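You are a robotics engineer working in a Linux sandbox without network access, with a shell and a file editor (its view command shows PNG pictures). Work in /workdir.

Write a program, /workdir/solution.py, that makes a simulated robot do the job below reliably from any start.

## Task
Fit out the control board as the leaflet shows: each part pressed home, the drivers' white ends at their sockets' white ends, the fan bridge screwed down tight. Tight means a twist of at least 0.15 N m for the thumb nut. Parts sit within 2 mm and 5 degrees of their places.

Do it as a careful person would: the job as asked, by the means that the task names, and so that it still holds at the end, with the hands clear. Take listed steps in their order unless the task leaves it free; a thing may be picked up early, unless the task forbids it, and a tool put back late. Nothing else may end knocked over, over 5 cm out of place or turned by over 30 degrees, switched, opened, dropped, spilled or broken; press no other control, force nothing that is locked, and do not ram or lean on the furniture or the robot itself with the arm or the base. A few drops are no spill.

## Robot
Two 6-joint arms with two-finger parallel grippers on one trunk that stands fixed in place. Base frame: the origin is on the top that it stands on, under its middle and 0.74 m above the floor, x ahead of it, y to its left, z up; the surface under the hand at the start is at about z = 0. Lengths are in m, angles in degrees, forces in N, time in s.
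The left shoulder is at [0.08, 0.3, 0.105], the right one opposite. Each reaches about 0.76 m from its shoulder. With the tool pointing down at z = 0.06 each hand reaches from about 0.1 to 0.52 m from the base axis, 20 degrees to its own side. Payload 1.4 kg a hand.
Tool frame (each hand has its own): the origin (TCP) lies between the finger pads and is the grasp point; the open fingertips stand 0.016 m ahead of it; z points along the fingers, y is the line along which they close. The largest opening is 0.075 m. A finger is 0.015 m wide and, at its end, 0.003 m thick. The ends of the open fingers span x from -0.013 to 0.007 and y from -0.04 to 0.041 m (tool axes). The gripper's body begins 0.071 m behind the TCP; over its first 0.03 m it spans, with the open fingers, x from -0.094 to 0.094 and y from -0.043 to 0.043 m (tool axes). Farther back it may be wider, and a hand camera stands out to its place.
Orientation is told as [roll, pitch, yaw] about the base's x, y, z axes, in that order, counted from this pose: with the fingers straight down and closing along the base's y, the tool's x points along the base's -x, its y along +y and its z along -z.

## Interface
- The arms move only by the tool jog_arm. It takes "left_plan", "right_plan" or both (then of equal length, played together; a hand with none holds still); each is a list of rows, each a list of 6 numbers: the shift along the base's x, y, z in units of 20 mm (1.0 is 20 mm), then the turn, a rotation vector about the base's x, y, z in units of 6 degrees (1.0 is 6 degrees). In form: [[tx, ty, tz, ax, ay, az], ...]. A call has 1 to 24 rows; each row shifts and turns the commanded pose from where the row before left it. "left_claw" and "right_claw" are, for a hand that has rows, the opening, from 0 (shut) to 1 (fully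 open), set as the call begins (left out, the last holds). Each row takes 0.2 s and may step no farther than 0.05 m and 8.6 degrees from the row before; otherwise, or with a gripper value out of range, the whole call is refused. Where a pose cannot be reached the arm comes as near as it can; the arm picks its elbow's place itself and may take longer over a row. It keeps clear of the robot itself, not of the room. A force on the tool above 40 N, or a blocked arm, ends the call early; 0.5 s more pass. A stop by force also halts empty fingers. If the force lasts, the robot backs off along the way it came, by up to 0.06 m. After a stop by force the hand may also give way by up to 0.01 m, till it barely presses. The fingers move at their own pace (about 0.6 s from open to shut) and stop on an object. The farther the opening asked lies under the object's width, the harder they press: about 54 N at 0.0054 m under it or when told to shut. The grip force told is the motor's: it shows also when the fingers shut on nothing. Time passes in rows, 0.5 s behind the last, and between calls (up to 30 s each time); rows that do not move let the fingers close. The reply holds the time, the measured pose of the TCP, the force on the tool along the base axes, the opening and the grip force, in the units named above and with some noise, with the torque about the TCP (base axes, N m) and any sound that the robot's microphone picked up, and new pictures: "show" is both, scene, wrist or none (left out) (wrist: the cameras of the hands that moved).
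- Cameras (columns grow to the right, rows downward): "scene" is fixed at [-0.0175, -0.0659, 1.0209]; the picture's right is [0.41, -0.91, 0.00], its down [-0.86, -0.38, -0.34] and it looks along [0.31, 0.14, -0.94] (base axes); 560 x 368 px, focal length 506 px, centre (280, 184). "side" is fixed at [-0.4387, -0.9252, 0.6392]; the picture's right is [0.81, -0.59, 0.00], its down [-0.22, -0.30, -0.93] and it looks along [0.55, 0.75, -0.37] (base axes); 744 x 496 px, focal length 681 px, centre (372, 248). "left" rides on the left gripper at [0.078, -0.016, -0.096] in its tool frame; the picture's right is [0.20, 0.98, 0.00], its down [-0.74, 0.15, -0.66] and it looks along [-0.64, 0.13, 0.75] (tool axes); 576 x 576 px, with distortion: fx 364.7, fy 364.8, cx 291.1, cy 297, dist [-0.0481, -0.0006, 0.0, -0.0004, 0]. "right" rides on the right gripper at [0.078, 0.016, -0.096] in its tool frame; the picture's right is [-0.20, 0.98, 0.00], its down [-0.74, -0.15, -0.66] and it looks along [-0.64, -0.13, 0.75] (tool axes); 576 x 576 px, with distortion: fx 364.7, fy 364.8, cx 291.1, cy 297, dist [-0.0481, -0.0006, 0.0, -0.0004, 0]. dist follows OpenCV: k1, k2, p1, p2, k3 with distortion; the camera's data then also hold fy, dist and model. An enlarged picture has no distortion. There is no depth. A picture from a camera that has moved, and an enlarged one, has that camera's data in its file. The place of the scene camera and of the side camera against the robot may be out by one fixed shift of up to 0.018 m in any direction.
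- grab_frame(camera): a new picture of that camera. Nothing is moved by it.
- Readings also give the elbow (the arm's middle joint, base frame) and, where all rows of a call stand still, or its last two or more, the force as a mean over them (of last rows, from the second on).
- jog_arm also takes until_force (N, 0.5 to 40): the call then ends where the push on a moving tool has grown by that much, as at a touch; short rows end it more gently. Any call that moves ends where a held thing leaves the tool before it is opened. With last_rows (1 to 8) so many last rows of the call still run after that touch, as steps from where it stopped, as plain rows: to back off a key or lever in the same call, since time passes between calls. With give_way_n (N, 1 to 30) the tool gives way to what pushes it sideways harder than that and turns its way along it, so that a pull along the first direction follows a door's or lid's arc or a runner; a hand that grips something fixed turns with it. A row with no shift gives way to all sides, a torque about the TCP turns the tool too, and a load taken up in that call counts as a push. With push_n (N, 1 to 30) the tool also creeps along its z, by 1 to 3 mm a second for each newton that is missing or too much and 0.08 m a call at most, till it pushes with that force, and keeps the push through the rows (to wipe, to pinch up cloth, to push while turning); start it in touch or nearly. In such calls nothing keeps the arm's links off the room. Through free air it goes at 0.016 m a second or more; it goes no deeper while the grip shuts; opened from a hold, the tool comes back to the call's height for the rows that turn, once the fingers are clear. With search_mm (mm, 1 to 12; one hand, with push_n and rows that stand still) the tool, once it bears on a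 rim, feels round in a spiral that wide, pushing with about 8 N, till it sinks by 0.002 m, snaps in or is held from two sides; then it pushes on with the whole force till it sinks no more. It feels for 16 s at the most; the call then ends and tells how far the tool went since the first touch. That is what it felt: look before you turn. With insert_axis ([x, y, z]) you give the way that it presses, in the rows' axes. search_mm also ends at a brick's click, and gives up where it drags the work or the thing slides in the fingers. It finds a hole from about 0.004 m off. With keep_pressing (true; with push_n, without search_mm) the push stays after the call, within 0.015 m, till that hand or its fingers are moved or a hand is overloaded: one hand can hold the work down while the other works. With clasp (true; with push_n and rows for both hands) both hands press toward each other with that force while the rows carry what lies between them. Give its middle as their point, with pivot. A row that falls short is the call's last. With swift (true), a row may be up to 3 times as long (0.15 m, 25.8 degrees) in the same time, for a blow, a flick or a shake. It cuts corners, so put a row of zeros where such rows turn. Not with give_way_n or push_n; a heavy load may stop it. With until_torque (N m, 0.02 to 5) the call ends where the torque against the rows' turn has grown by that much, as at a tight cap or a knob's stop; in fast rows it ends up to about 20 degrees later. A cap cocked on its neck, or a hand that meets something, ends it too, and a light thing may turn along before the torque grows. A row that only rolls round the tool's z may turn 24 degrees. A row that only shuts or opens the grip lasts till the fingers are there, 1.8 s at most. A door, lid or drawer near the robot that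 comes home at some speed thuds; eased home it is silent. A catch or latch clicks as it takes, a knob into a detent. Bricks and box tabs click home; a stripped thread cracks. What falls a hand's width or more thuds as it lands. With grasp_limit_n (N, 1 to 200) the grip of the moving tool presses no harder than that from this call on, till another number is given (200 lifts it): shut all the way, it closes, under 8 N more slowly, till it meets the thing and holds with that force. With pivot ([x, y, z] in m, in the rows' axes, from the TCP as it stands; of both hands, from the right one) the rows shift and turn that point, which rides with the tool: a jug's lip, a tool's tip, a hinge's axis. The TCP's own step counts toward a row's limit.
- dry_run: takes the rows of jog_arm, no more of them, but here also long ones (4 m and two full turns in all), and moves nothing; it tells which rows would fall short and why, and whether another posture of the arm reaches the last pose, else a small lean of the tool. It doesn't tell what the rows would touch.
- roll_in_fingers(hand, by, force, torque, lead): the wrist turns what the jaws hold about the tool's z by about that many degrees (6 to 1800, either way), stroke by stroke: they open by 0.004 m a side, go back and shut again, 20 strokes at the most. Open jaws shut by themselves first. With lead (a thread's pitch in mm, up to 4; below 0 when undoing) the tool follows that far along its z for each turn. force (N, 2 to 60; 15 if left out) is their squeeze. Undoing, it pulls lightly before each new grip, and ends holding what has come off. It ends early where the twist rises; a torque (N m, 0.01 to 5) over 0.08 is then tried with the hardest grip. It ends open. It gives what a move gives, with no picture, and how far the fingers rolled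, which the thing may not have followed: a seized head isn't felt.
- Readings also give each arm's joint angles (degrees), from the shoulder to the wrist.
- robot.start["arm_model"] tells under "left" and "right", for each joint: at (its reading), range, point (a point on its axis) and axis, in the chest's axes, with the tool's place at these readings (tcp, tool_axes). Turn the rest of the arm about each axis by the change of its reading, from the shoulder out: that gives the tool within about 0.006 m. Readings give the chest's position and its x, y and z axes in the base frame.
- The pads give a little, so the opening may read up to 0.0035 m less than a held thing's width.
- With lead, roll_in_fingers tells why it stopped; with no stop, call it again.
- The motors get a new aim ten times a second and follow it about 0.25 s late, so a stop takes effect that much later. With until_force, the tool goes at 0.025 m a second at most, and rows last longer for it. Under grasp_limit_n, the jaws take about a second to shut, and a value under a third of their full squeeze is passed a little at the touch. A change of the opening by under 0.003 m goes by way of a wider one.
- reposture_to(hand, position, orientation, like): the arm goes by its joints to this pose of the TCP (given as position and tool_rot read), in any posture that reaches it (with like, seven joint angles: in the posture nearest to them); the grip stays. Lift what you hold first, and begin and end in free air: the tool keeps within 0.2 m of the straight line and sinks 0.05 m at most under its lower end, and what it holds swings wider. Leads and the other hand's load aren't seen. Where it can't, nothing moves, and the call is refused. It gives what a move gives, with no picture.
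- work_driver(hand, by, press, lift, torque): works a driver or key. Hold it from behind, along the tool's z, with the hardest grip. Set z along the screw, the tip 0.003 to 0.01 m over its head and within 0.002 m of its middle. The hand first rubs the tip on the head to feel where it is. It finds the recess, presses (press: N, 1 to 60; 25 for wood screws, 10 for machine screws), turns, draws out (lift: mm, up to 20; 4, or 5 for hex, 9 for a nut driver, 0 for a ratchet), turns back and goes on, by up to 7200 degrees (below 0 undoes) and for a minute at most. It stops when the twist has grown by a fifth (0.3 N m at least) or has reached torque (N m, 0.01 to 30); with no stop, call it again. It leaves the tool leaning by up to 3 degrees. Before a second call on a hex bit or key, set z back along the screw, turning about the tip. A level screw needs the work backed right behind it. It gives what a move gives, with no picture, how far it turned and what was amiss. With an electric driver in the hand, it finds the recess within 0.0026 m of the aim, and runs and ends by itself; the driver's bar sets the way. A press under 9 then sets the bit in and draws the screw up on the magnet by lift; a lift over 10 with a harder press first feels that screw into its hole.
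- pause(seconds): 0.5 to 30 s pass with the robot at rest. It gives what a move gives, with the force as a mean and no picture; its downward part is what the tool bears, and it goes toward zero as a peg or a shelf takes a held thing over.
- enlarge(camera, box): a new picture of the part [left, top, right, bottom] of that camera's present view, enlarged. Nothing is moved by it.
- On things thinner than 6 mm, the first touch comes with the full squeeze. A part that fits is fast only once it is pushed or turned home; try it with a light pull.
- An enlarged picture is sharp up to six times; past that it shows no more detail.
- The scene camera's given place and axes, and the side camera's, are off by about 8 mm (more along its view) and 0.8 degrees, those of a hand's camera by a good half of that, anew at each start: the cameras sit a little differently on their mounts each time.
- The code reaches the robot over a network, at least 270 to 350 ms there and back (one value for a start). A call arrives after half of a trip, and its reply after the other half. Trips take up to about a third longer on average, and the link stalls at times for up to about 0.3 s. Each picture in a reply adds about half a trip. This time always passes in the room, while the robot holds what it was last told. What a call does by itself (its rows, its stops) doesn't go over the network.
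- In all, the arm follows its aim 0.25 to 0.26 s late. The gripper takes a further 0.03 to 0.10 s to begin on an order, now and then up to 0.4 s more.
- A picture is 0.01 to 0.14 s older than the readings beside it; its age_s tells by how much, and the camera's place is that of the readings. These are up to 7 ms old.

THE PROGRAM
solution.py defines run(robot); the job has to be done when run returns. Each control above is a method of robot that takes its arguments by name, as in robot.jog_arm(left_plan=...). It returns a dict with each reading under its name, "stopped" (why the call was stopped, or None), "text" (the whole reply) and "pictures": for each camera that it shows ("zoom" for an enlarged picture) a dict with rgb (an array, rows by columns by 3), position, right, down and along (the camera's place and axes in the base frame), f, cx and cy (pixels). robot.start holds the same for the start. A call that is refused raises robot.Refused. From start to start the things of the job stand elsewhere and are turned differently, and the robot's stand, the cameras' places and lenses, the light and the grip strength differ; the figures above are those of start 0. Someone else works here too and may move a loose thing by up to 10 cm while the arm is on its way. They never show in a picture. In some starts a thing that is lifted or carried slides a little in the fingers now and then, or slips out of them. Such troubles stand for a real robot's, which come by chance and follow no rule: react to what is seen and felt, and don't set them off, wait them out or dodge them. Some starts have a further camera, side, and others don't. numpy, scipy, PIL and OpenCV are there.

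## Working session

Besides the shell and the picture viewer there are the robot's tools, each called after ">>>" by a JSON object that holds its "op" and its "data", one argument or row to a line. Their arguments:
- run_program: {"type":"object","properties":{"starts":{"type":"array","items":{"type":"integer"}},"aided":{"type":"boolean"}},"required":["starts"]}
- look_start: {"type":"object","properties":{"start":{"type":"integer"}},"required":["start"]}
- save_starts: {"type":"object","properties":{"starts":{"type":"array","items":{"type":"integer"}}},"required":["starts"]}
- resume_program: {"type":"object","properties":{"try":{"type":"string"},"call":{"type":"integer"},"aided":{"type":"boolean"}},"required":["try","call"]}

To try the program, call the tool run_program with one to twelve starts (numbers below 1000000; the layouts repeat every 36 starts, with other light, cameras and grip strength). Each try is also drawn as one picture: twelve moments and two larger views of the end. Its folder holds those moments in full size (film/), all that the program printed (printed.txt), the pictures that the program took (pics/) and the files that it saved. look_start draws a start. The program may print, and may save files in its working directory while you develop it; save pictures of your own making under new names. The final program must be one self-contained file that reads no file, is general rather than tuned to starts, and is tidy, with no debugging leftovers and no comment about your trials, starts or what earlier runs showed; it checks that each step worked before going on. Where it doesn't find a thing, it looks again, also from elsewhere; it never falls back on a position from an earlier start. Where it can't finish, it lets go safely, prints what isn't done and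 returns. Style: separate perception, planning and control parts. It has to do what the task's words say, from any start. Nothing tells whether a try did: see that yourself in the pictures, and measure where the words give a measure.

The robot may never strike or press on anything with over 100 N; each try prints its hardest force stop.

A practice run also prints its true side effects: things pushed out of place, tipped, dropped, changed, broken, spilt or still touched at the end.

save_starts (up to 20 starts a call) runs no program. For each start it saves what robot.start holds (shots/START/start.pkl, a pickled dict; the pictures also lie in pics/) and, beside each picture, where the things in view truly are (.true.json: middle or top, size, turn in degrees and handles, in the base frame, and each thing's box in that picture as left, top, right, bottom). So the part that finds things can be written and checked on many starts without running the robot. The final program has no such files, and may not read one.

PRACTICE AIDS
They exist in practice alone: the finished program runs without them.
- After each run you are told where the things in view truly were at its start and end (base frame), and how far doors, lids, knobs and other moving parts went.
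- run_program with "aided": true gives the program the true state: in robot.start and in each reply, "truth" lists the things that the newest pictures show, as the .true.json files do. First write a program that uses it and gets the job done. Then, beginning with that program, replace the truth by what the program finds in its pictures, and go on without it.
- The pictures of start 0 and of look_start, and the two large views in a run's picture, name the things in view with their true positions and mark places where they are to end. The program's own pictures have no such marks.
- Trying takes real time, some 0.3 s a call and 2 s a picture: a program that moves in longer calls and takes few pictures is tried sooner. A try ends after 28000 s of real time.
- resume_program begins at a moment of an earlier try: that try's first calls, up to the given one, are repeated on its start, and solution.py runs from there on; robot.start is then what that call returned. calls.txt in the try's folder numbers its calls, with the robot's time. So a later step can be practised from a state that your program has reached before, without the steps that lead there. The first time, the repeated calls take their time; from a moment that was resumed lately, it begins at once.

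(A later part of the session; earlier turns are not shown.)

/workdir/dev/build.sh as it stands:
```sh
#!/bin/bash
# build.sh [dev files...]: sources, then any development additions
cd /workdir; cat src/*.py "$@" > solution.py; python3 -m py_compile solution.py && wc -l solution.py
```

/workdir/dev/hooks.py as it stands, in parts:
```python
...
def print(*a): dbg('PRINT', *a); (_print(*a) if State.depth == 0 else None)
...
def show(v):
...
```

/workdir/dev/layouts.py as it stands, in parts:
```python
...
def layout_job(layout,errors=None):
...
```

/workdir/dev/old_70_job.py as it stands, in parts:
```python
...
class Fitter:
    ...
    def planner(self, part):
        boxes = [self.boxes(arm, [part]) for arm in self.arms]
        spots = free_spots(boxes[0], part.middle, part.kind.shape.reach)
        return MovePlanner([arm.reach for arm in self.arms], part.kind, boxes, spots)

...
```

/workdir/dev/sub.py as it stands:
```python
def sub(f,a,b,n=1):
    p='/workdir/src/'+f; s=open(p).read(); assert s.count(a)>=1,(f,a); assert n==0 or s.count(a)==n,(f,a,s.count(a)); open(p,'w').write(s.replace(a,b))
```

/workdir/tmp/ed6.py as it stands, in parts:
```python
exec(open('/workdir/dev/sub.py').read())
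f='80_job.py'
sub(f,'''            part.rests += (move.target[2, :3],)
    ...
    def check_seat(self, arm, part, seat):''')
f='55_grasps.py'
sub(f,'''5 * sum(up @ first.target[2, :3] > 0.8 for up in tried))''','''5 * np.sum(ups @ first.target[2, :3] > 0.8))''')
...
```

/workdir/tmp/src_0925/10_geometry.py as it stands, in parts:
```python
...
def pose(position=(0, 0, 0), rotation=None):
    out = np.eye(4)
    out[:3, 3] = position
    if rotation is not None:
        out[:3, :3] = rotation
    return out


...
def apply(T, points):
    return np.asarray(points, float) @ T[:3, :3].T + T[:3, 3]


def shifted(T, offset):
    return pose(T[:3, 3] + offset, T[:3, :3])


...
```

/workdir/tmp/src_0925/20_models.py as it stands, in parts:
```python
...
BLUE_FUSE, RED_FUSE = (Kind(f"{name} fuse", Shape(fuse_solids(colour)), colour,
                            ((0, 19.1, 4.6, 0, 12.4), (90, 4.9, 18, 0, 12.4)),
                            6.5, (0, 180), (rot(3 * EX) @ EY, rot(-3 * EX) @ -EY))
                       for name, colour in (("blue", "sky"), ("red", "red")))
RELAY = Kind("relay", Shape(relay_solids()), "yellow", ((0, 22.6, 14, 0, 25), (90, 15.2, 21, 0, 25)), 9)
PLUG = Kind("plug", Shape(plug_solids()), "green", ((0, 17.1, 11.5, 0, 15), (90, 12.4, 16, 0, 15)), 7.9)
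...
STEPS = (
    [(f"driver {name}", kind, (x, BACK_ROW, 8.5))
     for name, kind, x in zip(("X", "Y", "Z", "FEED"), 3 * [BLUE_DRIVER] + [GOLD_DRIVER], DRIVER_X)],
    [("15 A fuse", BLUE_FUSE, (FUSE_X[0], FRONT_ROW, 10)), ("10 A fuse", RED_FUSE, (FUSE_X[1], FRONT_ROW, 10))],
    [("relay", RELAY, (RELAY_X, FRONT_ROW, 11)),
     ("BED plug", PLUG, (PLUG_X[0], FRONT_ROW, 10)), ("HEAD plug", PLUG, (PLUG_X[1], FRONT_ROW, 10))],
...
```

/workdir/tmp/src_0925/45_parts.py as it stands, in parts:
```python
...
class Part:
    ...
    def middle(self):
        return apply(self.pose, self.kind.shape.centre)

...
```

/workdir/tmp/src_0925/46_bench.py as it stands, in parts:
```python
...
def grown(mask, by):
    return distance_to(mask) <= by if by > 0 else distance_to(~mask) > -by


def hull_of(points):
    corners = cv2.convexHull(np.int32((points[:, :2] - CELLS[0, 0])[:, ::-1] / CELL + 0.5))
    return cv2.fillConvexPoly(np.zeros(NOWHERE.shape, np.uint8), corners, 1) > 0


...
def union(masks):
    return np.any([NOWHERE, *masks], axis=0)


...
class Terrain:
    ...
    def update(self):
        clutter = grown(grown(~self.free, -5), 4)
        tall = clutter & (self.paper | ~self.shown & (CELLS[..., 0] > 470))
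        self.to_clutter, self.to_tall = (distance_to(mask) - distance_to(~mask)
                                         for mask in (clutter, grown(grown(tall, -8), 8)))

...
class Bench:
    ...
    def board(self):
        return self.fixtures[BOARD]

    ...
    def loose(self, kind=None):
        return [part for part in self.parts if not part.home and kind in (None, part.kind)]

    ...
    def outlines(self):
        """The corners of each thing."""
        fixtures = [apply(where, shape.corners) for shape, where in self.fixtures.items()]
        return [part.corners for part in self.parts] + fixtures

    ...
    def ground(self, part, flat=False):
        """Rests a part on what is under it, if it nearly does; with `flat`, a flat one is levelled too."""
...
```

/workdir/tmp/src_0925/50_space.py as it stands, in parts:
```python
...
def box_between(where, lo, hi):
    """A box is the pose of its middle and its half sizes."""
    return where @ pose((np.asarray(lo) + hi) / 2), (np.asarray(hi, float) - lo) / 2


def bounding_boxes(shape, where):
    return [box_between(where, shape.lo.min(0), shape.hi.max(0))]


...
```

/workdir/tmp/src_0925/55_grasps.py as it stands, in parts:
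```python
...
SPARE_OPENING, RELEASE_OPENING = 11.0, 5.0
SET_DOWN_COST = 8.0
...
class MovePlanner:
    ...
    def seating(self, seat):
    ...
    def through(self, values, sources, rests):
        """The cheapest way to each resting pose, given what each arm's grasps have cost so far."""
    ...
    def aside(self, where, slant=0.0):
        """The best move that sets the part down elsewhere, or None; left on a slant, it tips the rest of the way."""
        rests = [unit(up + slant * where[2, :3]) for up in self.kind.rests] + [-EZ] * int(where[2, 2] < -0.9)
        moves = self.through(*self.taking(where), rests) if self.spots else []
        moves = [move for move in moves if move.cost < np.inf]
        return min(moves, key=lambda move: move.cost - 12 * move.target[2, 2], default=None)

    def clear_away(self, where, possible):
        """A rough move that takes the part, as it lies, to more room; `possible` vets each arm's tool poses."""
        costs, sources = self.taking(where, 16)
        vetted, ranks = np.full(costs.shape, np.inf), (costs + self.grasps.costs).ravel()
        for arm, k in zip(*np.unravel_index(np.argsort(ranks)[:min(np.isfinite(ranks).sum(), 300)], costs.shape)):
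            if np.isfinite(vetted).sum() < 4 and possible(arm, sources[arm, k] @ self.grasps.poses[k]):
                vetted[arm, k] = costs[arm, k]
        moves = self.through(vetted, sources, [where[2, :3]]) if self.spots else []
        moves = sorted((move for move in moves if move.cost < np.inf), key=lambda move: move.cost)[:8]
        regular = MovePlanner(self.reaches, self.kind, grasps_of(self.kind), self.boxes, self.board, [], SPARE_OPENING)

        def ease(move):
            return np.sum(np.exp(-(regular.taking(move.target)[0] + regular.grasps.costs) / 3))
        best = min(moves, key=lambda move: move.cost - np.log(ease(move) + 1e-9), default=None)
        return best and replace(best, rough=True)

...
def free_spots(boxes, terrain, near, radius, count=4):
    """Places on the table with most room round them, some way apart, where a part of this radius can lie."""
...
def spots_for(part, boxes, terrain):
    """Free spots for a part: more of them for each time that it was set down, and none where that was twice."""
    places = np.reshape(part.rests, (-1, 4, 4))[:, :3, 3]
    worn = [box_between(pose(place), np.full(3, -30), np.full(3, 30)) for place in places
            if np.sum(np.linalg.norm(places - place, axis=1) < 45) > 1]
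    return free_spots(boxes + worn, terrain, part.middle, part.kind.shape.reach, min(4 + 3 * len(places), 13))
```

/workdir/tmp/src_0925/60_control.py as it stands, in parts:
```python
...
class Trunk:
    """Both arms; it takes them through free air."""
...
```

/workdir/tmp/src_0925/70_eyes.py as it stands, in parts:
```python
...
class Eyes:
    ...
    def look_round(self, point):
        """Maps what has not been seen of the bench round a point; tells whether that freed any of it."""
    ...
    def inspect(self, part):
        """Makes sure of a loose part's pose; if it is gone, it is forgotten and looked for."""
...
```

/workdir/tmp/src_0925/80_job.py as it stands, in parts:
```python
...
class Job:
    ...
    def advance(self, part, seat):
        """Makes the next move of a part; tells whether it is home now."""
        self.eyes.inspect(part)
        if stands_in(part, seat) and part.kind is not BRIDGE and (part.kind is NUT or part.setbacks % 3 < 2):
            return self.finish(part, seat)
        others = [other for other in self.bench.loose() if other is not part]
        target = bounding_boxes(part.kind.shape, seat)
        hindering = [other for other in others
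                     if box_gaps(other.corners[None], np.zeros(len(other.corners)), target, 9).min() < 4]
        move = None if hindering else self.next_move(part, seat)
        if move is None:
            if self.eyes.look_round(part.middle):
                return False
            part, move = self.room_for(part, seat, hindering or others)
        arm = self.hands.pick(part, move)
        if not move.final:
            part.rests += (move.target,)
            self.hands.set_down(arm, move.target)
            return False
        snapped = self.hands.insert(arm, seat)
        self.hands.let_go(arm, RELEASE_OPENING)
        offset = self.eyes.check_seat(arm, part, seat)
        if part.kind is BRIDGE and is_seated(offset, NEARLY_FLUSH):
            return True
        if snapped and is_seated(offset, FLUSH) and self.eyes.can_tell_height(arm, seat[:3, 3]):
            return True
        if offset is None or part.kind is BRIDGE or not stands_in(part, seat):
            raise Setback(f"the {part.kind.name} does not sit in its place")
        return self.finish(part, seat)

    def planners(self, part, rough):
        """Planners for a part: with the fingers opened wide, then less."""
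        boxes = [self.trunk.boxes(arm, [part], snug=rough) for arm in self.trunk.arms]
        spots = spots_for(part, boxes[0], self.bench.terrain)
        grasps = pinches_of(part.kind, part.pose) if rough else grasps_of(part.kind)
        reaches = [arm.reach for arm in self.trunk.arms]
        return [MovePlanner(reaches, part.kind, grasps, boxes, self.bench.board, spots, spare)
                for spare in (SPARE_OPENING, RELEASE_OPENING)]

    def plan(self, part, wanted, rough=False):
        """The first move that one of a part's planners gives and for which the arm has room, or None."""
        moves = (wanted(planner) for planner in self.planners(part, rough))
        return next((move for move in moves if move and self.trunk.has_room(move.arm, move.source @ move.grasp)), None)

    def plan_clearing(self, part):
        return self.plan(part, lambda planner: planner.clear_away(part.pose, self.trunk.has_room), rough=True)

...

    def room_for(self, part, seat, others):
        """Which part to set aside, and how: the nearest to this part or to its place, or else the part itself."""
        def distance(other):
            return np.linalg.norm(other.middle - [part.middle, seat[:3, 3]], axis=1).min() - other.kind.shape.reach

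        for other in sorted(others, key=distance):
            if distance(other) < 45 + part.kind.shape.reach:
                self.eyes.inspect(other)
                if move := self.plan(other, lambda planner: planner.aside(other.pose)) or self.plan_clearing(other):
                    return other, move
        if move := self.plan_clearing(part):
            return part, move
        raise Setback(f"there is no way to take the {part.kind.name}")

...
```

```bash
cd /workdir; ls; ls -d */03[34]* 2>/dev/null; sed -n 1,200p src/50_space.py
```

```text
__pycache__
backup
dev
pics
runs
shots
solution.py
src
start0
tmp
runs/033_start222
runs/033_start225
runs/033_start232
runs/033_start233
runs/034_start269
runs/034_start271
runs/034_start274
runs/034_start278


# ======================================================================================
# Planning: free space, routes and viewpoints
# ======================================================================================

DOWN = np.diag([-1.0, 1.0, -1.0])


def box_between(where, lo, hi):
    """A box is the pose of its middle and its half sizes."""
    return where @ pose((np.asarray(lo) + hi) / 2), (np.asarray(hi, float) - lo) / 2


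def bounding_boxes(shape, where):
    return [box_between(where, shape.lo.min(0), shape.hi.max(0))]


def solid_boxes(shape, where):
    return [box_between(where, lo, hi) for lo, hi in zip(shape.lo, shape.hi) if hi[2] - lo[2] > 1.5]


def box_blockers(boxes):
    return [(Shape([block(0, 0, 2 * half[0], 2 * half[1], -half[2], half[2], "black")]), where)
            for where, half in boxes]


def box_gaps(points, radii, boxes, within):
    """For each set of spheres, the least distance to each box (`within` at most)."""
    gaps = np.full((len(points), len(boxes)), float(within))
    flat = points.reshape(-1, 3)
    owner, radii = np.repeat(np.arange(len(points)), points.shape[1]), np.tile(radii, len(points))
    low = np.flatnonzero(flat[:, 2] - radii < 50 + within)
    sets = [(flat[rows], owner[rows], radii[rows], flat[rows].T.copy()) for rows in (low, slice(None))]
    for k, (where, half) in enumerate(boxes):
        middle, extent = where[:3, 3], np.abs(where[:3, :3]) @ half + within
        spots, owners, sizes, axes = sets[int(middle[2] + extent[2] > 50 + within)]
        near = np.flatnonzero(np.abs(axes[0] - middle[0]) < extent[0] + sizes)
        near = near[(np.abs(spots[near, 1:] - middle[1:]) < extent[1:] + sizes[near, None]).all(1)]
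        beyond = np.abs((spots[near] - middle) @ where[:3, :3]) - half
        distance = np.linalg.norm(np.maximum(beyond, 0), axis=1) + np.minimum(beyond.max(1), 0)
        np.minimum.at(gaps[:, k], owners[near], distance - sizes[near])
    return gaps


def finger_points(opening, shut_to):
    """Points on the outer faces of the open fingers and on the edges of their inner faces when shut."""
    points = []
    for z in (16, 14.5, 11, 7, 3, -2, -8, -15, -23, -32, -41, -52, -69):
        back, front, inner, outer = (np.interp(-z, -FINGER[:, 0], column) for column in FINGER.T[1:])
        across = np.linspace(back, front, int((front - back) / (3.5 + 0.14 * (16 - z))) + 2)
        for side in (-1, 1):
            points += [(x, side * (opening / 2 + outer), z) for x in across]
            points += [(x, side * (shut_to / 2 + inner), z) for x in (back, front)]
    return points


class Reach:
    """Where one arm can go, and how close it then comes to the things around; it shuns joints that gave trouble."""

    def __init__(self, model, terrain):
        self.model, self.kinematics, self.terrain, self.shunned = model, model.kinematics, terrain, []
        self.side = np.sign(self.kinematics.base[1])

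    def hand(self, opening, shut_to=None, load=None):
        """Spheres in the tool's frame that cover the hand, and a load (shape, pose) in it."""
        points = finger_points(opening, opening if shut_to is None else shut_to)
        points += [(x, y, z) for x in (-94, -69, -44, -19, 6) for y in (-45, -22, 0, 22, 45) for z in (-69, -90)]
        points += list(apply(self.model.told_mount, list(itertools.product((-11, 0, 11), (-11, 0, 11), (0, -14, -28)))))
        points = np.array(points)
        radii = 0.03 * np.maximum(np.linalg.norm(points - (0, 0, 10), axis=1) - 20, 0)
        extra = [(-44, 0, -115, 34), (-44, 0, -140, 34), (10, 0, -135, 10), (35, 0, -128, 10), (60, 0, -120, 10)]
        if load is not None:
            shape, where = load
            lo, hi = shape.lo.min(0), shape.hi.max(0)
            grid = itertools.product(*(np.linspace(a, b, int((b - a) / 14) + 2) for a, b in zip(lo, hi)))
            extra += [(*point, 0.5) for point in apply(where, list(grid))]
        return np.r_[np.c_[points, radii], extra]

    def limbs(self, tools):
        return apply(self.model.foot, self.kinematics.limbs(inv(self.model.foot) @ tools))

    def gaps(self, tools, hand, boxes, within):
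        """For each tool pose, the distance of hand and arm to each box, the terrain, the arm itself and the table."""
        points = np.einsum("kij,nj->kni", tools[:, :3, :3], hand[:, :3]) + tools[:, None, :3, 3]
        limbs = self.limbs(tools)
        forearm = [limbs[:, 1] + share * (limbs[:, 2] - limbs[:, 1]) for share in (0.3, 0.55, 0.8)]
        arm = np.concatenate([limbs[:, 1:], np.stack(forearm, 1)], 1)
        spheres, radii = np.concatenate([points, arm], 1), np.r_[hand[:, 3], 50, 46, 40, 42, 36, 36, 36]
        table = (spheres[..., 2] - radii).min(1)
        upper = limbs[:, 1] - limbs[:, 0]
        from_shoulder = points[:, ::4] - limbs[:, :1]
        share = np.clip(np.einsum("kni,ki->kn", from_shoulder, upper) / self.kinematics.upper ** 2, 0, 1)
        off_axis = np.linalg.norm(from_shoulder - share[..., None] * upper[:, None], axis=2)
        own = (off_axis - hand[::4, 3] - np.interp(share, (0.15, 0.3), (38, 30))).min(1)
        terrain = (self.terrain.gaps(spheres) - radii).min(1)
        return np.minimum(np.c_[box_gaps(spheres, radii, boxes, within), terrain, own, table], within)

    def joint_costs(self, tools):
        joints = self.model.rough_joints(tools)
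        margin = self.kinematics.margin(joints)
        shunned = sum(3.5 * (np.abs(joints - q).max(-1) < 12) for q in self.shunned)
        folded = np.maximum(joints[..., 2] - 140, 0) / 10
        costs = (np.maximum(9 - margin, 0) / 6) ** 2 + folded ** 2 + shunned
        return np.where((margin > 2.5) & (folded < 1.7), costs, np.inf)

    def sway(self, tools):
        """A cost for fine work with the elbow so straight that the arm sways."""
        return np.nan_to_num(np.maximum(72 - self.model.rough_joints(tools)[:, 2], 0) / 12) ** 2

    def blind(self, tools, point, boxes):
        """For each tool pose, whether a box stands between the camera and a point."""
        sights = unit((tools @ self.model.mount)[:, :3, 3] - point)
        along = point + sights[:, None] * np.arange(20, 120, 7)[:, None]
        return box_gaps(along, np.full(along.shape[1], 3.0), boxes, 1.0).min(1, initial=1) < 0

    def costs(self, tools, hand, boxes, lift=0.0, comfort=6.0, table=True, least=0.2):
        """How awkward each tool pose is, with a straight lift from it: 0 in open space, infinite if impossible."""
        costs = self.joint_costs(tools) + np.minimum(self.joint_costs(pose(EZ * lift) @ tools), 12)
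        for rows in np.array_split(np.flatnonzero(np.isfinite(costs)), np.isfinite(costs).sum() // 400 + 1):
            if len(rows):
                gaps = self.gaps(tools[rows], hand, boxes, comfort)[:, :None if table else -1]
                costs[rows] += np.where(gaps.min(1) > least, 2 * np.sum((1 - gaps / comfort) ** 2, axis=1), np.inf)
        return costs

    def limb_boxes(self, q, girth):
        limbs = self.limbs(self.model.tool(q))
        return [box_between(pose(a, rot_between(EZ, b - a)), np.full(3, -girth), girth + EZ * np.linalg.norm(b - a))
                for a, b in zip(limbs[:-1], limbs[1:])]

    def bulk(self, q):
        """Boxes round the arm as it stands, for the other arm to keep clear of."""
        tool = self.model.tool(q)
        hand = [box_between(tool, (-100, -65, -150), (15, 65, 16)), box_between(tool, (0, -40, -140), (115, 40, -80))]
        return hand + self.limb_boxes(q, 45)

    def lifted(self, q, shift):
        """Joints with the tool shifted, as nearly as the arm can."""
        moved = self.kinematics.joints(shifted(self.kinematics.forward(q), shift))
        return np.clip(q if np.isnan(moved).any() else moved, *(self.kinematics.range + (1.5, -1.5)).T)

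    def ways(self, start, goal, hand):
        """Ways from joints to joints: straight, then raised and drawn in more and more, then by detours."""
        steps = int(max(np.abs(goal - start).max() / 6, 2)) + 1
        swell = np.sin(np.linspace(0, np.pi, steps))[:, None]
        chance = np.random.default_rng(0)
        plain = [(np.zeros(6), *option)
                 for option in sorted(itertools.product((0, 50, 110), (0, 48, 66, 100, 160)), key=sum)]
        detours = [(chance.normal(0, 8 + k / 4, 6), 0, 66) for k in range(60)]
        for bulge, inward, level in plain + detours:
            way = [start]
            for q, share in zip(np.linspace(start, goal, steps) + swell * bulge, np.minimum(2 * swell, 1)):
                tool = self.model.tool(q)
                lowest = (apply(tool, hand[:, :3])[:, 2] - hand[:, 3]).min()
                outward = unit((tool[:3, 3] - self.kinematics.base) * (1, 1, 0))
                way.append(self.lifted(q, EZ * max(level - lowest, 0) - outward * inward * share))
            yield np.array(way + [goal])

    def route(self, start, goal, hand, boxes, margin=14.0):
        """The first way that keeps the margin, or else the clearest that will do."""
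        best = (4 - margin, None)
        for way in self.ways(start, goal, hand):
            tools = np.array([self.model.tool(q) for q in resample(way, self.kinematics, 0.35)])
            gaps = self.gaps(tools, hand, boxes, margin).min(1)
            run = np.r_[0, np.cumsum(np.linalg.norm(np.diff(tools[:, :3, 3], axis=0), axis=1))]
            wanted = np.minimum(margin, np.minimum(gaps[0] + 0.2 * run, gaps[-1] + 0.2 * (run[-1] - run)) - 1)
            slack = np.nan_to_num(gaps - wanted, nan=-99).min()
            if slack >= 0:
                return way
            best = max(best, (slack, way), key=lambda option: option[0])
        return best[1]

    def viewpoints(self, target, distances, boxes, margin=20.0, sight=(0.0, -0.33, 1.0)):
        """Tool poses from which the camera has a free sight of a point, and the directions of sight."""
        turns = itertools.product(range(-40, 50, 10), (-30, -15, 0, 15, 30), range(-180, 180, 20))
        rotations = Rotation.from_euler("yxz", list(turns), degrees=True).as_matrix() @ DOWN
        ray = self.model.mount[:3, :3] @ unit(np.array(sight))
        rotations = rotations[(rotations @ ray)[:, 2] < -0.6]
        tools = np.tile(np.eye(4), (len(distances), len(rotations), 1, 1))
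        tools[..., :3, :3] = rotations
        for row, distance in zip(tools, distances):
            row[:, :3, 3] = target - rotations @ (self.model.mount[:3, 3] + ray * distance)
        tools = tools.reshape(-1, 4, 4)
        tools = tools[self.joint_costs(tools) < 0.3]
        tools = tools[self.gaps(tools, self.hand(FULL_OPENING)[::2], boxes, margin).min(1) >= margin]
        sights = tools[:, :3, :3] @ ray
        along = target - sights[:, None] * np.arange(24, min(distances), 10)[:, None]
        apart = box_gaps(target[None, None], np.zeros(1), boxes, 9.0)[0] > 2
        free = (box_gaps(along, np.full(along.shape[1], 8.0), boxes, 1.0)[:, apart] > 0).all(1)
        return tools[free], sights[free]


def resample(way, kinematics, pace=1.0, ease=False):
    """Joint angles along a way, a row's step apart at most; with `ease`, gentler at both ends."""
    dense = np.concatenate([np.linspace(a, b, int(np.abs(b - a).max() / 2) + 1, endpoint=False)
                            for a, b in zip(way[:-1], way[1:])] + [way[-1:]])
    tools = [kinematics.forward(q) for q in dense]
    sizes = [max(np.divide(pose_gap(a, b), (40, 7.5)).max(), 1e-6) for a, b in zip(tools[:-1], tools[1:])]
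    run = np.r_[0, np.cumsum(np.maximum(sizes, np.abs(np.diff(dense, axis=0)).max(1) / 10))] / pace
    count = int(np.ceil(run[-1])) + 2 * ease
```

```bash
cd /workdir; grep -n "class Part" -B2 -A14 src/46_bench.py src/45_parts.py; grep -n "rests" src/20_models.py
cat > /tmp/edit.py <<'EOF'
exec(open('/workdir/dev/sub.py').read())
sub('55_grasps.py','''    def clear_away(self, where, possible):''','''    def last_move(self, seat):
        """The cheapest move between the part's usual rest and its place, told backward, or None."""
        moves = self.through(*self.seating(seat), self.kind.rests[:1]) if self.spots else []
        return min((move for move in moves if move.cost < np.inf), key=lambda move: move.cost, default=None)

    def clear_away(self, where, possible):''')
sub('55_grasps.py','''    return free_spots(boxes + worn, terrain, part.middle, part.kind.shape.reach, min(4 + 3 * len(places), 13))''',
'''    count = min(4 + 3 * len(places), 13)
    return free_spots([*boxes, *worn, *part.barred], terrain, part.middle, part.kind.shape.reach, count)''')
sub('80_job.py','''        if move is None:
            if self.eyes.look_round(part.middle):''','''        if not hindering and (move is None or (part.rests and not move.final)):
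            part, move = self.set_aside(self.in_hands_way(part, seat, others)) or (part, move)
        if move is None:
            if self.eyes.look_round(part.middle):''')
sub('80_job.py','''    def planners(self, part, rough):
        """Planners for a part: with the fingers opened wide, then less."""
        boxes = [self.trunk.boxes(arm, [part], snug=rough) for arm in self.trunk.arms]''',
'''    def planners(self, part, rough, without=()):
        """Planners for a part, as if some others weren't there: with the fingers opened wide, then less."""
        boxes = [self.trunk.boxes(arm, [part, *without], snug=rough) for arm in self.trunk.arms]''')
sub('80_job.py','''    def room_for(self, part, seat, others):''','''    def in_hands_way(self, part, seat, others):
        """Those of the other parts that keep the hand from seating a part; they are barred from the room it needs."""
        crowded, clear = (self.planners(part, False, without)[0].last_move(seat) for without in ((), others))
        if clear is None or (crowded and crowded.cost < clear.cost + SET_DOWN_COST / 2):
            return []
        reach, tool = self.trunk.arms[clear.arm].reach, clear.source @ clear.grasp
        hand = reach.hand(clear.width + RELEASE_OPENING)
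        points = apply(tool, hand[:, :3])
        room = box_between(np.eye(4), points.min(0) * (1, 1, 0) - 40, points.max(0) + 40)
        gaps = {other: reach.gaps(tool[None], hand, bounding_boxes(other.kind.shape, other.pose), 9)[0, 0]
                for other in others}
        blocking = sorted((other for other in others if gaps[other] < 6), key=gaps.get)
        for other in blocking:
            other.barred += (room,)
        return blocking

    def set_aside(self, parts):
        """The first of these parts that can be set down elsewhere and the move for that, or None."""
        for part in parts:
            self.eyes.inspect(part)
            if move := self.plan(part, lambda planner: planner.aside(part.pose)) or self.plan_clearing(part):
                return part, move
        return None

    def room_for(self, part, seat, others):''')
sub('80_job.py','''        for other in sorted(others, key=distance):
            if distance(other) < 45 + part.kind.shape.reach:
                self.eyes.inspect(other)
                if move := self.plan(other, lambda planner: planner.aside(other.pose)) or self.plan_clearing(other):
                    return other, move
''','''        near = [other for other in others if distance(other) < 45 + part.kind.shape.reach]
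        if found := self.set_aside(sorted(near, key=distance)):
            return found
''')
EOF
python3 /tmp/edit.py
```

```text
src/45_parts.py-6-
src/45_parts.py-7-@dataclass(eq=False)
src/45_parts.py:8:class Part:
src/45_parts.py-9-    """A part as last seen.
src/45_parts.py-10-
src/45_parts.py-11-    `covariance` tells how sure its pose is, `misses` how often in a row it could not be taken,
src/45_parts.py-12-    and `rests` the poses in which it has been set down so far.
src/45_parts.py-13-    """
src/45_parts.py-14-    kind: Kind
src/45_parts.py-15-    pose: np.ndarray
src/45_parts.py-16-    covariance: np.ndarray
src/45_parts.py-17-    home: bool = False
src/45_parts.py-18-    setbacks: int = 0
src/45_parts.py-19-    misses: int = 0
src/45_parts.py-20-    rests: tuple = ()
src/45_parts.py-21-
src/45_parts.py-22-    @property
141:    its place, `turns` are the turns about z that leave it the same, `rests` the axes that may point
151:    rests: tuple = (EZ, EX, -EX, EY, -EY)
```

```bash
cd /workdir; cat > /tmp/edit2.py <<'EOF'
exec(open('/workdir/dev/sub.py').read())
sub('45_parts.py','''    and `rests` the poses in which it has been set down so far.''','''    `rests` the poses in which it has been set down so far and `barred` boxes in which it may not be.''')
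sub('45_parts.py','''    rests: tuple = ()

    @property''','''    rests: tuple = ()
    barred: tuple = ()

    @property''')
EOF
python3 /tmp/edit2.py; dev/build.sh; python3 dev/lint.py; head -12 dev/offline.py; grep -n "FUSE *=\|def fuse\|rests=" src/20_models.py
cat > dev/t121.py <<'EOF'
exec(open('/workdir/dev/layouts.py').read())
import sys
Trunk.has_room=lambda s,side,t:True
class Done(Exception): pass
def sim(shift):
    job=layout_job(17); b=job.bench
    for p in b.parts:
        if p.middle[0]<200: p.pose=shifted(p.pose,np.array([*shift,0.]))
    b.terrain.free|=grown(union(hull_of(c) for c in b.outlines()),8); b.terrain.update()
    b.parts+= []
    job.eyes.inspect=lambda p:None; job.eyes.look_round=lambda p:False
    def pick(part,move):
        print('  pick',show(part),show(move),'cpu %.0f'%(time.process_time()-t0),flush=True); job.cur=part
        if move.final: raise Done
        return 0
    def set_down(arm,target): job.cur.pose=target; b.ground(job.cur,flat=True)
    job.hands.pick=pick; job.hands.set_down=set_down
    t0=time.process_time()
    for kind,k,step,sel in ((BLUE_FUSE,0,1,max),(BLUE_FUSE,1,1,min),(RELAY,0,2,max),(PLUG,1,2,min),(PLUG,2,2,min))[:int(sys.argv[3])]:
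        name,_,place=STEPS[step][k]; seat=b.board@pose(place); print(name)
        part=sel(b.loose(kind),key=lambda p:p.middle[0])
        try:
            for _ in range(6): job.advance(part,seat)
        except Done: part.pose,part.home=seat,True
        except Setback as e: print('setback',e)
sim((float(sys.argv[1]),float(sys.argv[2])))
EOF
(timeout 150 python3 dev/t121.py 0 0 5 > tmp/a.txt 2>&1 & timeout 150 python3 dev/t121.py 10 8 2 > tmp/b.txt 2>&1; wait); cat tmp/a.txt; echo; cat tmp/b.txt
```

```text
2878 solution.py
unused []
undefined ['mishap', 'refusal']
material ground
exec(open('/workdir/dev/env.py').read())
KINDS_ALL=[*SMALL_KINDS,BRIDGE]; SHAPES={k.name:k.shape for k in KINDS_ALL}|{'board':BOARD,'pad':PAD,'stand':STAND}
_h=open('/workdir/dev/hooks.py').read()
exec(_h[_h.index('def restore('):_h.index('_advance =')]); exec(_h[_h.index('def show('):_h.index('def trace(')])
def shp(n): return SHAPES[n] if n in SHAPES else gripper_shape(n)
def job_of(run,which=-1,n=None):
    s=int(run.split('start')[1].split('_')[0]); import os
    f=f'/workdir/shots/{s}/start.pkl'
    st=pickle.load(open(f if os.path.exists(f) else f'/workdir/shots/{s%36}/start.pkl','rb'))
    job=Job(NS(start=st)); states=[k for t,k in logof(run) if t=='state']
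    restore(job,states[which] if n is None else [k for k in states if k['n']<=n][-1]); return job
71:def fuse_solids(colour):
158:BLUE_FUSE, RED_FUSE = (Kind(f"{name} fuse", Shape(fuse_solids(colour)), colour,
15 A fuse
  pick blue fuse@[ 391. -171.    2.] up[0.  1.  0.1] Move(16.0 R w19+11 lean -42>45 final up[0. 0. 1.] org[-2.4  0.  21.1]) cpu 4
10 A fuse
  pick blue fuse@[ 210. -113.    2.] up[0.  1.  0.1] Move(21.9 R w19+11 lean 2>2 [ 175. -228.] up[0. 1. 0.] org[ 5.2  0.  15.2]) cpu 8
  pick blue fuse@[ 175. -225.    2.] up[-0.   1.   0.1] Move(7.8 R w19+11 lean 32>-55 final up[0. 0. 1.] org[-0.9  0.  17.1]) cpu 11
relay
  pick relay@[161. -57.  17.] up[0. 0. 1.] Move(0.4 R w15+11 lean 0>0 final up[0. 0. 1.] org[-4.   0.  21.5]) cpu 18
BED plug
  pick plug@[173.   4.  11.] up[0. 0. 1.] Move(0.7 L w17+11 lean -5>-5 final up[0. 0. 1.] org[ 0.7 -0.  21. ]) cpu 24
HEAD plug
  pick plug@[ 430. -340.   11.] up[0. 0. 1.] Move(0.7 R w17+11 lean -5>-5 final up[0. 0. 1.] org[ 0.7 -0.  21. ]) cpu 29

15 A fuse
  pick blue fuse@[ 391. -171.    2.] up[0.  1.  0.1] Move(20.3 R w19+11 lean -42>45 final up[0. 0. 1.] org[-2.4  0.  21.1]) cpu 4
10 A fuse
  pick blue fuse@[ 210. -113.    2.] up[0.  1.  0.1] Move(28.3 L w19+11 lean -2>-1 [ 178. -136.] up[ 0. -1.  0.] org[-7.2  0.  15.2]) cpu 10
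  pick blue fuse@[ 175. -135.    2.] up[-0.  -1.   0.1] Move(14.5 L w19+11 lean -47>40 final up[0. 0. 1.] org[-1.   0.  20.9]) cpu 14
```

```bash
cd /workdir; sed -i 's|    b.parts+= \[\]|    f=max(b.loose(BLUE_FUSE),key=lambda p:p.middle[0]); f.pose=resting_pose(f.kind,(float(sys.argv[4]),float(sys.argv[5])),f.kind.rests[0],float(sys.argv[6])); b.terrain.free\|=grown(union(hull_of(c) for c in b.outlines()),8); b.terrain.update()|' dev/t121.py
(timeout 150 python3 dev/t121.py 0 0 5 430 -208 90 > tmp/a.txt 2>&1 & timeout 150 python3 dev/t121.py 10 8 4 235 80 30 > tmp/b.txt 2>&1; wait); cat tmp/a.txt; echo; cat tmp/b.txt
```

```text
15 A fuse
  pick blue fuse@[ 430. -208.    2.] up[0.  1.  0.1] Move(13.9 R w19+11 lean 2>2 [ 430. -207.] up[0. 1. 0.] org[ 5.2  0.  15.2]) cpu 11
  pick relay@[161. -57.  17.] up[0. 0. 1.] Move(8.1 L w23+11 lean 0>0 [235. 270.] up[ 0. -0.  1.] org[-2.   0.  18.5]) cpu 26
  pick blue fuse@[ 430. -210.    2.] up[0.  1.  0.1] Move(26.9 R w19+11 lean -3>-3 [444. -93.] up[0. 1. 0.] org[ 5.2  0.  14.8]) cpu 36
  pick blue fuse@[445. -90.   2.] up[-0.   1.   0.1] Move(7.8 L w19+11 lean 32>-55 final up[0. 0. 1.] org[-0.9  0.  17.1]) cpu 39
10 A fuse
  pick blue fuse@[ 210. -113.    2.] up[0.  1.  0.1] Move(21.7 L w19+11 lean 2>2 [266. 168.] up[0. 1. 0.] org[ 5.2  0.  15.2]) cpu 43
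  pick blue fuse@[265. 165.   2.] up[0.  1.  0.1] Move(7.8 L w19+11 lean 32>-55 final up[0. 0. 1.] org[-0.9  0.  17.1]) cpu 46
relay
  pick relay@[235. 270.  17.] up[ 0. -0.  1.] Move(0.5 L w23+11 lean -25>-25 final up[0. 0. 1.] org[ 5.3  0.  21.8]) cpu 51
BED plug
  pick plug@[173.   4.  11.] up[0. 0. 1.] Move(0.7 L w17+11 lean -5>-5 final up[0. 0. 1.] org[ 0.7 -0.  21. ]) cpu 56
HEAD plug
  pick plug@[ 430. -340.   11.] up[0. 0. 1.] Move(0.7 R w17+11 lean -5>-5 final up[0. 0. 1.] org[ 0.7 -0.  21. ]) cpu 60

15 A fuse
  pick blue fuse@[235.  80.   2.] up[0.  1.  0.1] Move(29.2 R w19+11 lean -2>-1 [238.  61.] up[ 0. -1.  0.] org[-7.2  0.  15.2]) cpu 6
  pick blue fuse@[235.  60.   2.] up[-0.  -1.   0.1] Move(15.1 L w19+11 lean -47>40 final up[0. 0. 1.] org[-1.   0.  20.9]) cpu 10
10 A fuse
  pick blue fuse@[ 210. -113.    2.] up[0.  1.  0.1] Move(28.3 L w19+11 lean -2>-1 [ 178. -136.] up[ 0. -1.  0.] org[-7.2  0.  15.2]) cpu 15
  pick blue fuse@[ 175. -135.    2.] up[-0.  -1.   0.1] Move(14.5 L w19+11 lean -47>40 final up[0. 0. 1.] org[-1.   0.  20.9]) cpu 19
relay
  pick relay@[171. -49.  17.] up[0. 0. 1.] Move(0.4 R w15+11 lean 0>0 final up[0. 0. 1.] org[-4.   0.  21.5]) cpu 26
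BED plug
  pick plug@[183.  12.  11.] up[0. 0. 1.] Move(0.7 L w17+11 lean -5>-5 final up[0. 0. 1.] org[ 0.7 -0.  21. ]) cpu 32
```

```bash
cd /workdir; dev/build.sh; python3 -c "import ast;ast.parse(open('solution.py').read())"; awk 'length>120' solution.py | wc -l; grep -c "truth\|pickle" solution.py; cp -r src tmp/src_1012; cp solution.py tmp/solution_1012.py
```

```text
2878 solution.py
0
0
```

>>> {"op": "run_program", "data": {
  "starts": [305,313,321,322]
}}

```text
start 305: the program ran to its end; ended at 2186 s after 948 calls; force stops 0; side effects: none; picture: runs/035_start305/film.png
truly, at the start (base frame, m): fan bridge middle [0.447, 0.149, 0.008], turned -78.0 degrees; stepper driver middle [0.362, 0.262, 0.012], turned -6.0 degrees; stepper driver middle [0.173, 0.158, 0.017], turned -134.0 degrees; stepper driver middle [0.349, 0.202, 0.012], turned -135.0 degrees; stepper driver middle [0.185, 0.111, 0.008], turned 27.0 degrees; terminal plug middle [0.43, -0.34, 0.012], turned -88.0 degrees; terminal plug middle [0.173, 0.004, 0.012], turned -113.0 degrees; blade fuse middle [0.391, -0.171, 0.002], turned -28.0 degrees; blade fuse middle [0.21, -0.113, 0.002], turned 121.0 degrees; plug-in relay middle [0.161, -0.057, 0.017], turned 174.0 degrees; thumb nut middle [0.48, -0.131, 0.011], turned -57.0 degrees; thumb nut middle [0.378, -0.289, 0.011], turned -6.0 degrees; parts stand middle [0.29, -0.23, 0.008], turned -90.0 degrees; magnifying glass middle [0.57, 0.33, 0.009], turned 176.0 degrees; turntable platter middle [0.408, 0.465, 0.018], turned 20.0 degrees; scrap tray middle [0.275, -0.42, 0.014], turned -90.0 degrees
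truly, at the end (base frame, m): fan bridge middle [0.378, -0.015, 0.054], turned -90.0 degrees; stepper driver middle [0.377, -0.03, 0.029], turned -91.0 degrees; stepper driver middle [0.377, 0.03, 0.029], turned -89.0 degrees; stepper driver middle [0.377, -0.06, 0.029], turned -90.0 degrees; terminal plug middle [0.319, 0.021, 0.029], turned -89.0 degrees; terminal plug middle [0.319, 0.053, 0.029], turned -90.0 degrees; blade fuse middle [0.319, -0.012, 0.028], turned 90.0 degrees; blade fuse middle [0.319, -0.045, 0.028], turned 90.0 degrees; plug-in relay middle [0.319, -0.081, 0.035], turned -90.0 degrees; thumb nut middle [0.377, 0.061, 0.063], turned -14.0 degrees; thumb nut middle [0.377, -0.091, 0.063], turned -39.0 degrees; scrap tray middle [0.275, -0.42, 0.014], turned -90.0 degrees; planet gear middle [0.258, 0.401, 0.007], turned -24.0 degrees; new hotend middle [0.268, -0.527, 0.011], turned -96.0 degrees; turntable platter middle [0.408, 0.465, 0.018], turned 20.0 degrees; parts stand middle [0.29, -0.23, 0.008], turned -90.0 degrees
15 A fuse: the blue fuse sits badly in the fingers; trying again
The board is fitted out.

start 313: the program ran to its end; ended at 2153 s after 1002 calls; force stops 0; side effects: none; picture: runs/035_start313/film.png
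truly, at the start (base frame, m): fan bridge middle [0.415, 0.232, 0.008], turned -83.0 degrees; stepper driver middle [0.466, 0.098, 0.012], turned 38.0 degrees; stepper driver middle [0.163, 0.159, 0.012], turned -167.0 degrees; stepper driver middle [0.072, 0.114, 0.012], turned -13.0 degrees; stepper driver middle [0.234, 0.063, 0.012], turned 0.0 degrees; terminal plug middle [0.209, 0.023, 0.012], turned 27.0 degrees; terminal plug middle [0.256, 0.022, 0.012], turned -172.0 degrees; blade fuse middle [0.112, -0.162, 0.002], turned 102.0 degrees; blade fuse middle [0.368, -0.158, 0.002], turned -158.0 degrees; plug-in relay middle [0.443, -0.097, 0.017], turned 29.0 degrees; thumb nut middle [0.222, -0.058, 0.011], turned -88.0 degrees; thumb nut middle [0.41, -0.236, 0.011], turned -80.0 degrees; parts stand middle [0.29, -0.23, 0.008], turned -90.0 degrees; antistatic pad middle [0.29, 0.2, 0.003], turned -90.0 degrees; magnifying glass middle [0.57, 0.33, 0.009], turned 176.0 degrees; turntable platter middle [0.408, 0.465, 0.018], turned 20.0 degrees
truly, at the end (base frame, m): fan bridge middle [0.376, -0.014, 0.054], turned -90.0 degrees; stepper driver middle [0.377, 0.03, 0.029], turned -90.0 degrees; stepper driver middle [0.377, -0.03, 0.029], turned -90.0 degrees; stepper driver middle [0.377, -0.06, 0.029], turned -90.0 degrees; terminal plug middle [0.319, 0.021, 0.029], turned -89.0 degrees; terminal plug middle [0.319, 0.053, 0.029], turned -90.0 degrees; blade fuse middle [0.319, -0.045, 0.028], turned 90.0 degrees; plug-in relay middle [0.319, -0.081, 0.035], turned -91.0 degrees; thumb nut middle [0.377, 0.061, 0.063], turned 81.0 degrees; thumb nut middle [0.377, -0.091, 0.063], turned -116.0 degrees; planet gear middle [0.258, 0.401, 0.007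], turned -24.0 degrees; scrap tray middle [0.275, -0.42, 0.014], turned -90.0 degrees; planet gear middle [0.276, 0.476, 0.007], turned -46.0 degrees; new hotend middle [0.268, -0.527, 0.011], turned -96.0 degrees; planet gear middle [0.258, 0.551, 0.007], turned -68.0 degrees; turntable platter middle [0.408, 0.465, 0.018], turned 20.0 degrees
15 A fuse: the left arm stopped early: out of reach; trying again
10 A fuse: the red fuse could not be lined up; trying again
left nut: the thumb nut is not where it was; trying again
The board is fitted out.

start 321: the program ran to its end; ended at 1823 s after 806 calls; force stops 0; side effects: none; picture: runs/035_start321/film.png
truly, at the start (base frame, m): fan bridge middle [0.422, 0.25, 0.008], turned -90.0 degrees; stepper driver middle [0.212, 0.294, 0.012], turned 154.0 degrees; stepper driver middle [0.131, 0.037, 0.012], turned -41.0 degrees; stepper driver middle [0.115, 0.131, 0.012], turned -154.0 degrees; stepper driver middle [0.311, 0.129, 0.017], turned 153.0 degrees; terminal plug middle [0.212, -0.124, 0.012], turned -135.0 degrees; terminal plug middle [0.246, -0.07, 0.012], turned -153.0 degrees; blade fuse middle [0.451, 0.024, 0.002], turned 176.0 degrees; blade fuse middle [0.438, -0.184, 0.002], turned -27.0 degrees; plug-in relay middle [0.429, -0.127, 0.017], turned -89.0 degrees; thumb nut middle [0.43, 0.076, 0.011], turned -159.0 degrees; thumb nut middle [0.51, -0.277, 0.011], turned -8.0 degrees; parts stand middle [0.29, -0.23, 0.008], turned -90.0 degrees; antistatic pad middle [0.313, 0.177, 0.003], turned -84.0 degrees; magnifying glass middle [0.57, 0.33, 0.009], turned 176.0 degrees; turntable platter middle [0.408, 0.465, 0.018], turned 20.0 degrees
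truly, at the end (base frame, m): fan bridge middle [0.377, -0.015, 0.054], turned -90.0 degrees; stepper driver middle [0.377, -0.03, 0.029], turned -90.0 degrees; stepper driver middle [0.377, 0.03, 0.029], turned -90.0 degrees; stepper driver middle [0.377, 0.0, 0.029], turned -91.0 degrees; terminal plug middle [0.319, 0.021, 0.029], turned -91.0 degrees; terminal plug middle [0.319, 0.053, 0.029], turned -90.0 degrees; blade fuse middle [0.319, -0.012, 0.028], turned 90.0 degrees; blade fuse middle [0.319, -0.045, 0.028], turned 90.0 degrees; plug-in relay middle [0.319, -0.081, 0.035], turned -91.0 degrees; thumb nut middle [0.377, 0.061, 0.063], turned 75.0 degrees; thumb nut middle [0.377, -0.091, 0.063], turned 52.0 degrees; planet gear middle [0.258, 0.401, 0.007], turned -24.0 degrees; scrap tray middle [0.275, -0.42, 0.014], turned -90.0 degrees; planet gear middle [0.276, 0.476, 0.007], turned -46.0 degrees; new hotend middle [0.268, -0.527, 0.011], turned -96.0 degrees; planet gear middle [0.258, 0.551, 0.007], turned -68.0 degrees
The board is fitted out.

start 322: the program ran to its end; ended at 1834 s after 809 calls; force stops 0; side effects: none; picture: runs/035_start322/film.png
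truly, at the start (base frame, m): fan bridge middle [0.479, 0.159, 0.008], turned -91.0 degrees; stepper driver middle [0.314, 0.23, 0.017], turned -86.0 degrees; stepper driver middle [0.187, 0.059, 0.012], turned -68.0 degrees; stepper driver middle [0.34, 0.306, 0.012], turned 176.0 degrees; stepper driver middle [0.38, 0.208, 0.012], turned 173.0 degrees; terminal plug middle [0.44, 0.037, 0.012], turned -37.0 degrees; terminal plug middle [0.488, -0.148, 0.012], turned -132.0 degrees; blade fuse middle [0.213, -0.025, 0.002], turned -54.0 degrees; blade fuse middle [0.229, 0.016, 0.002], turned 167.0 degrees; plug-in relay middle [0.417, -0.279, 0.017], turned -110.0 degrees; thumb nut middle [0.431, -0.078, 0.011], turned 147.0 degrees; thumb nut middle [0.374, -0.157, 0.011], turned 164.0 degrees; parts stand middle [0.29, -0.23, 0.008], turned -90.0 degrees; antistatic pad middle [0.29, 0.2, 0.003], turned -90.0 degrees; magnifying glass middle [0.57, 0.33, 0.009], turned 176.0 degrees; turntable platter middle [0.408, 0.465, 0.018], turned 20.0 degrees
truly, at the end (base frame, m): fan bridge middle [0.377, -0.014, 0.054], turned -90.0 degrees; stepper driver middle [0.377, 0.0, 0.029], turned -90.0 degrees; stepper driver middle [0.377, 0.03, 0.029], turned -90.0 degrees; stepper driver middle [0.377, -0.03, 0.029], turned -89.0 degrees; stepper driver middle [0.377, -0.06, 0.029], turned -91.0 degrees; terminal plug middle [0.319, 0.053, 0.029], turned -90.0 degrees; terminal plug middle [0.319, 0.021, 0.029], turned -90.0 degrees; blade fuse middle [0.319, -0.012, 0.028], turned 90.0 degrees; blade fuse middle [0.319, -0.045, 0.028], turned 90.0 degrees; plug-in relay middle [0.319, -0.081, 0.035], turned -90.0 degrees; thumb nut middle [0.377, 0.061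, 0.063], turned 9.0 degrees; thumb nut middle [0.377, -0.091, 0.063], turned 114.0 degrees; scrap tray middle [0.275, -0.42, 0.014], turned -90.0 degrees; planet gear middle [0.258, 0.401, 0.007], turned -24.0 degrees; planet gear middle [0.276, 0.476, 0.007], turned -46.0 degrees; new hotend middle [0.268, -0.527, 0.011], turned -96.0 degrees
10 A fuse: the red fuse is not where it was; trying again
The board is fitted out.
```

```bash
cd /workdir; cmp solution.py tmp/solution_1012.py && echo same
```

```text
same
```

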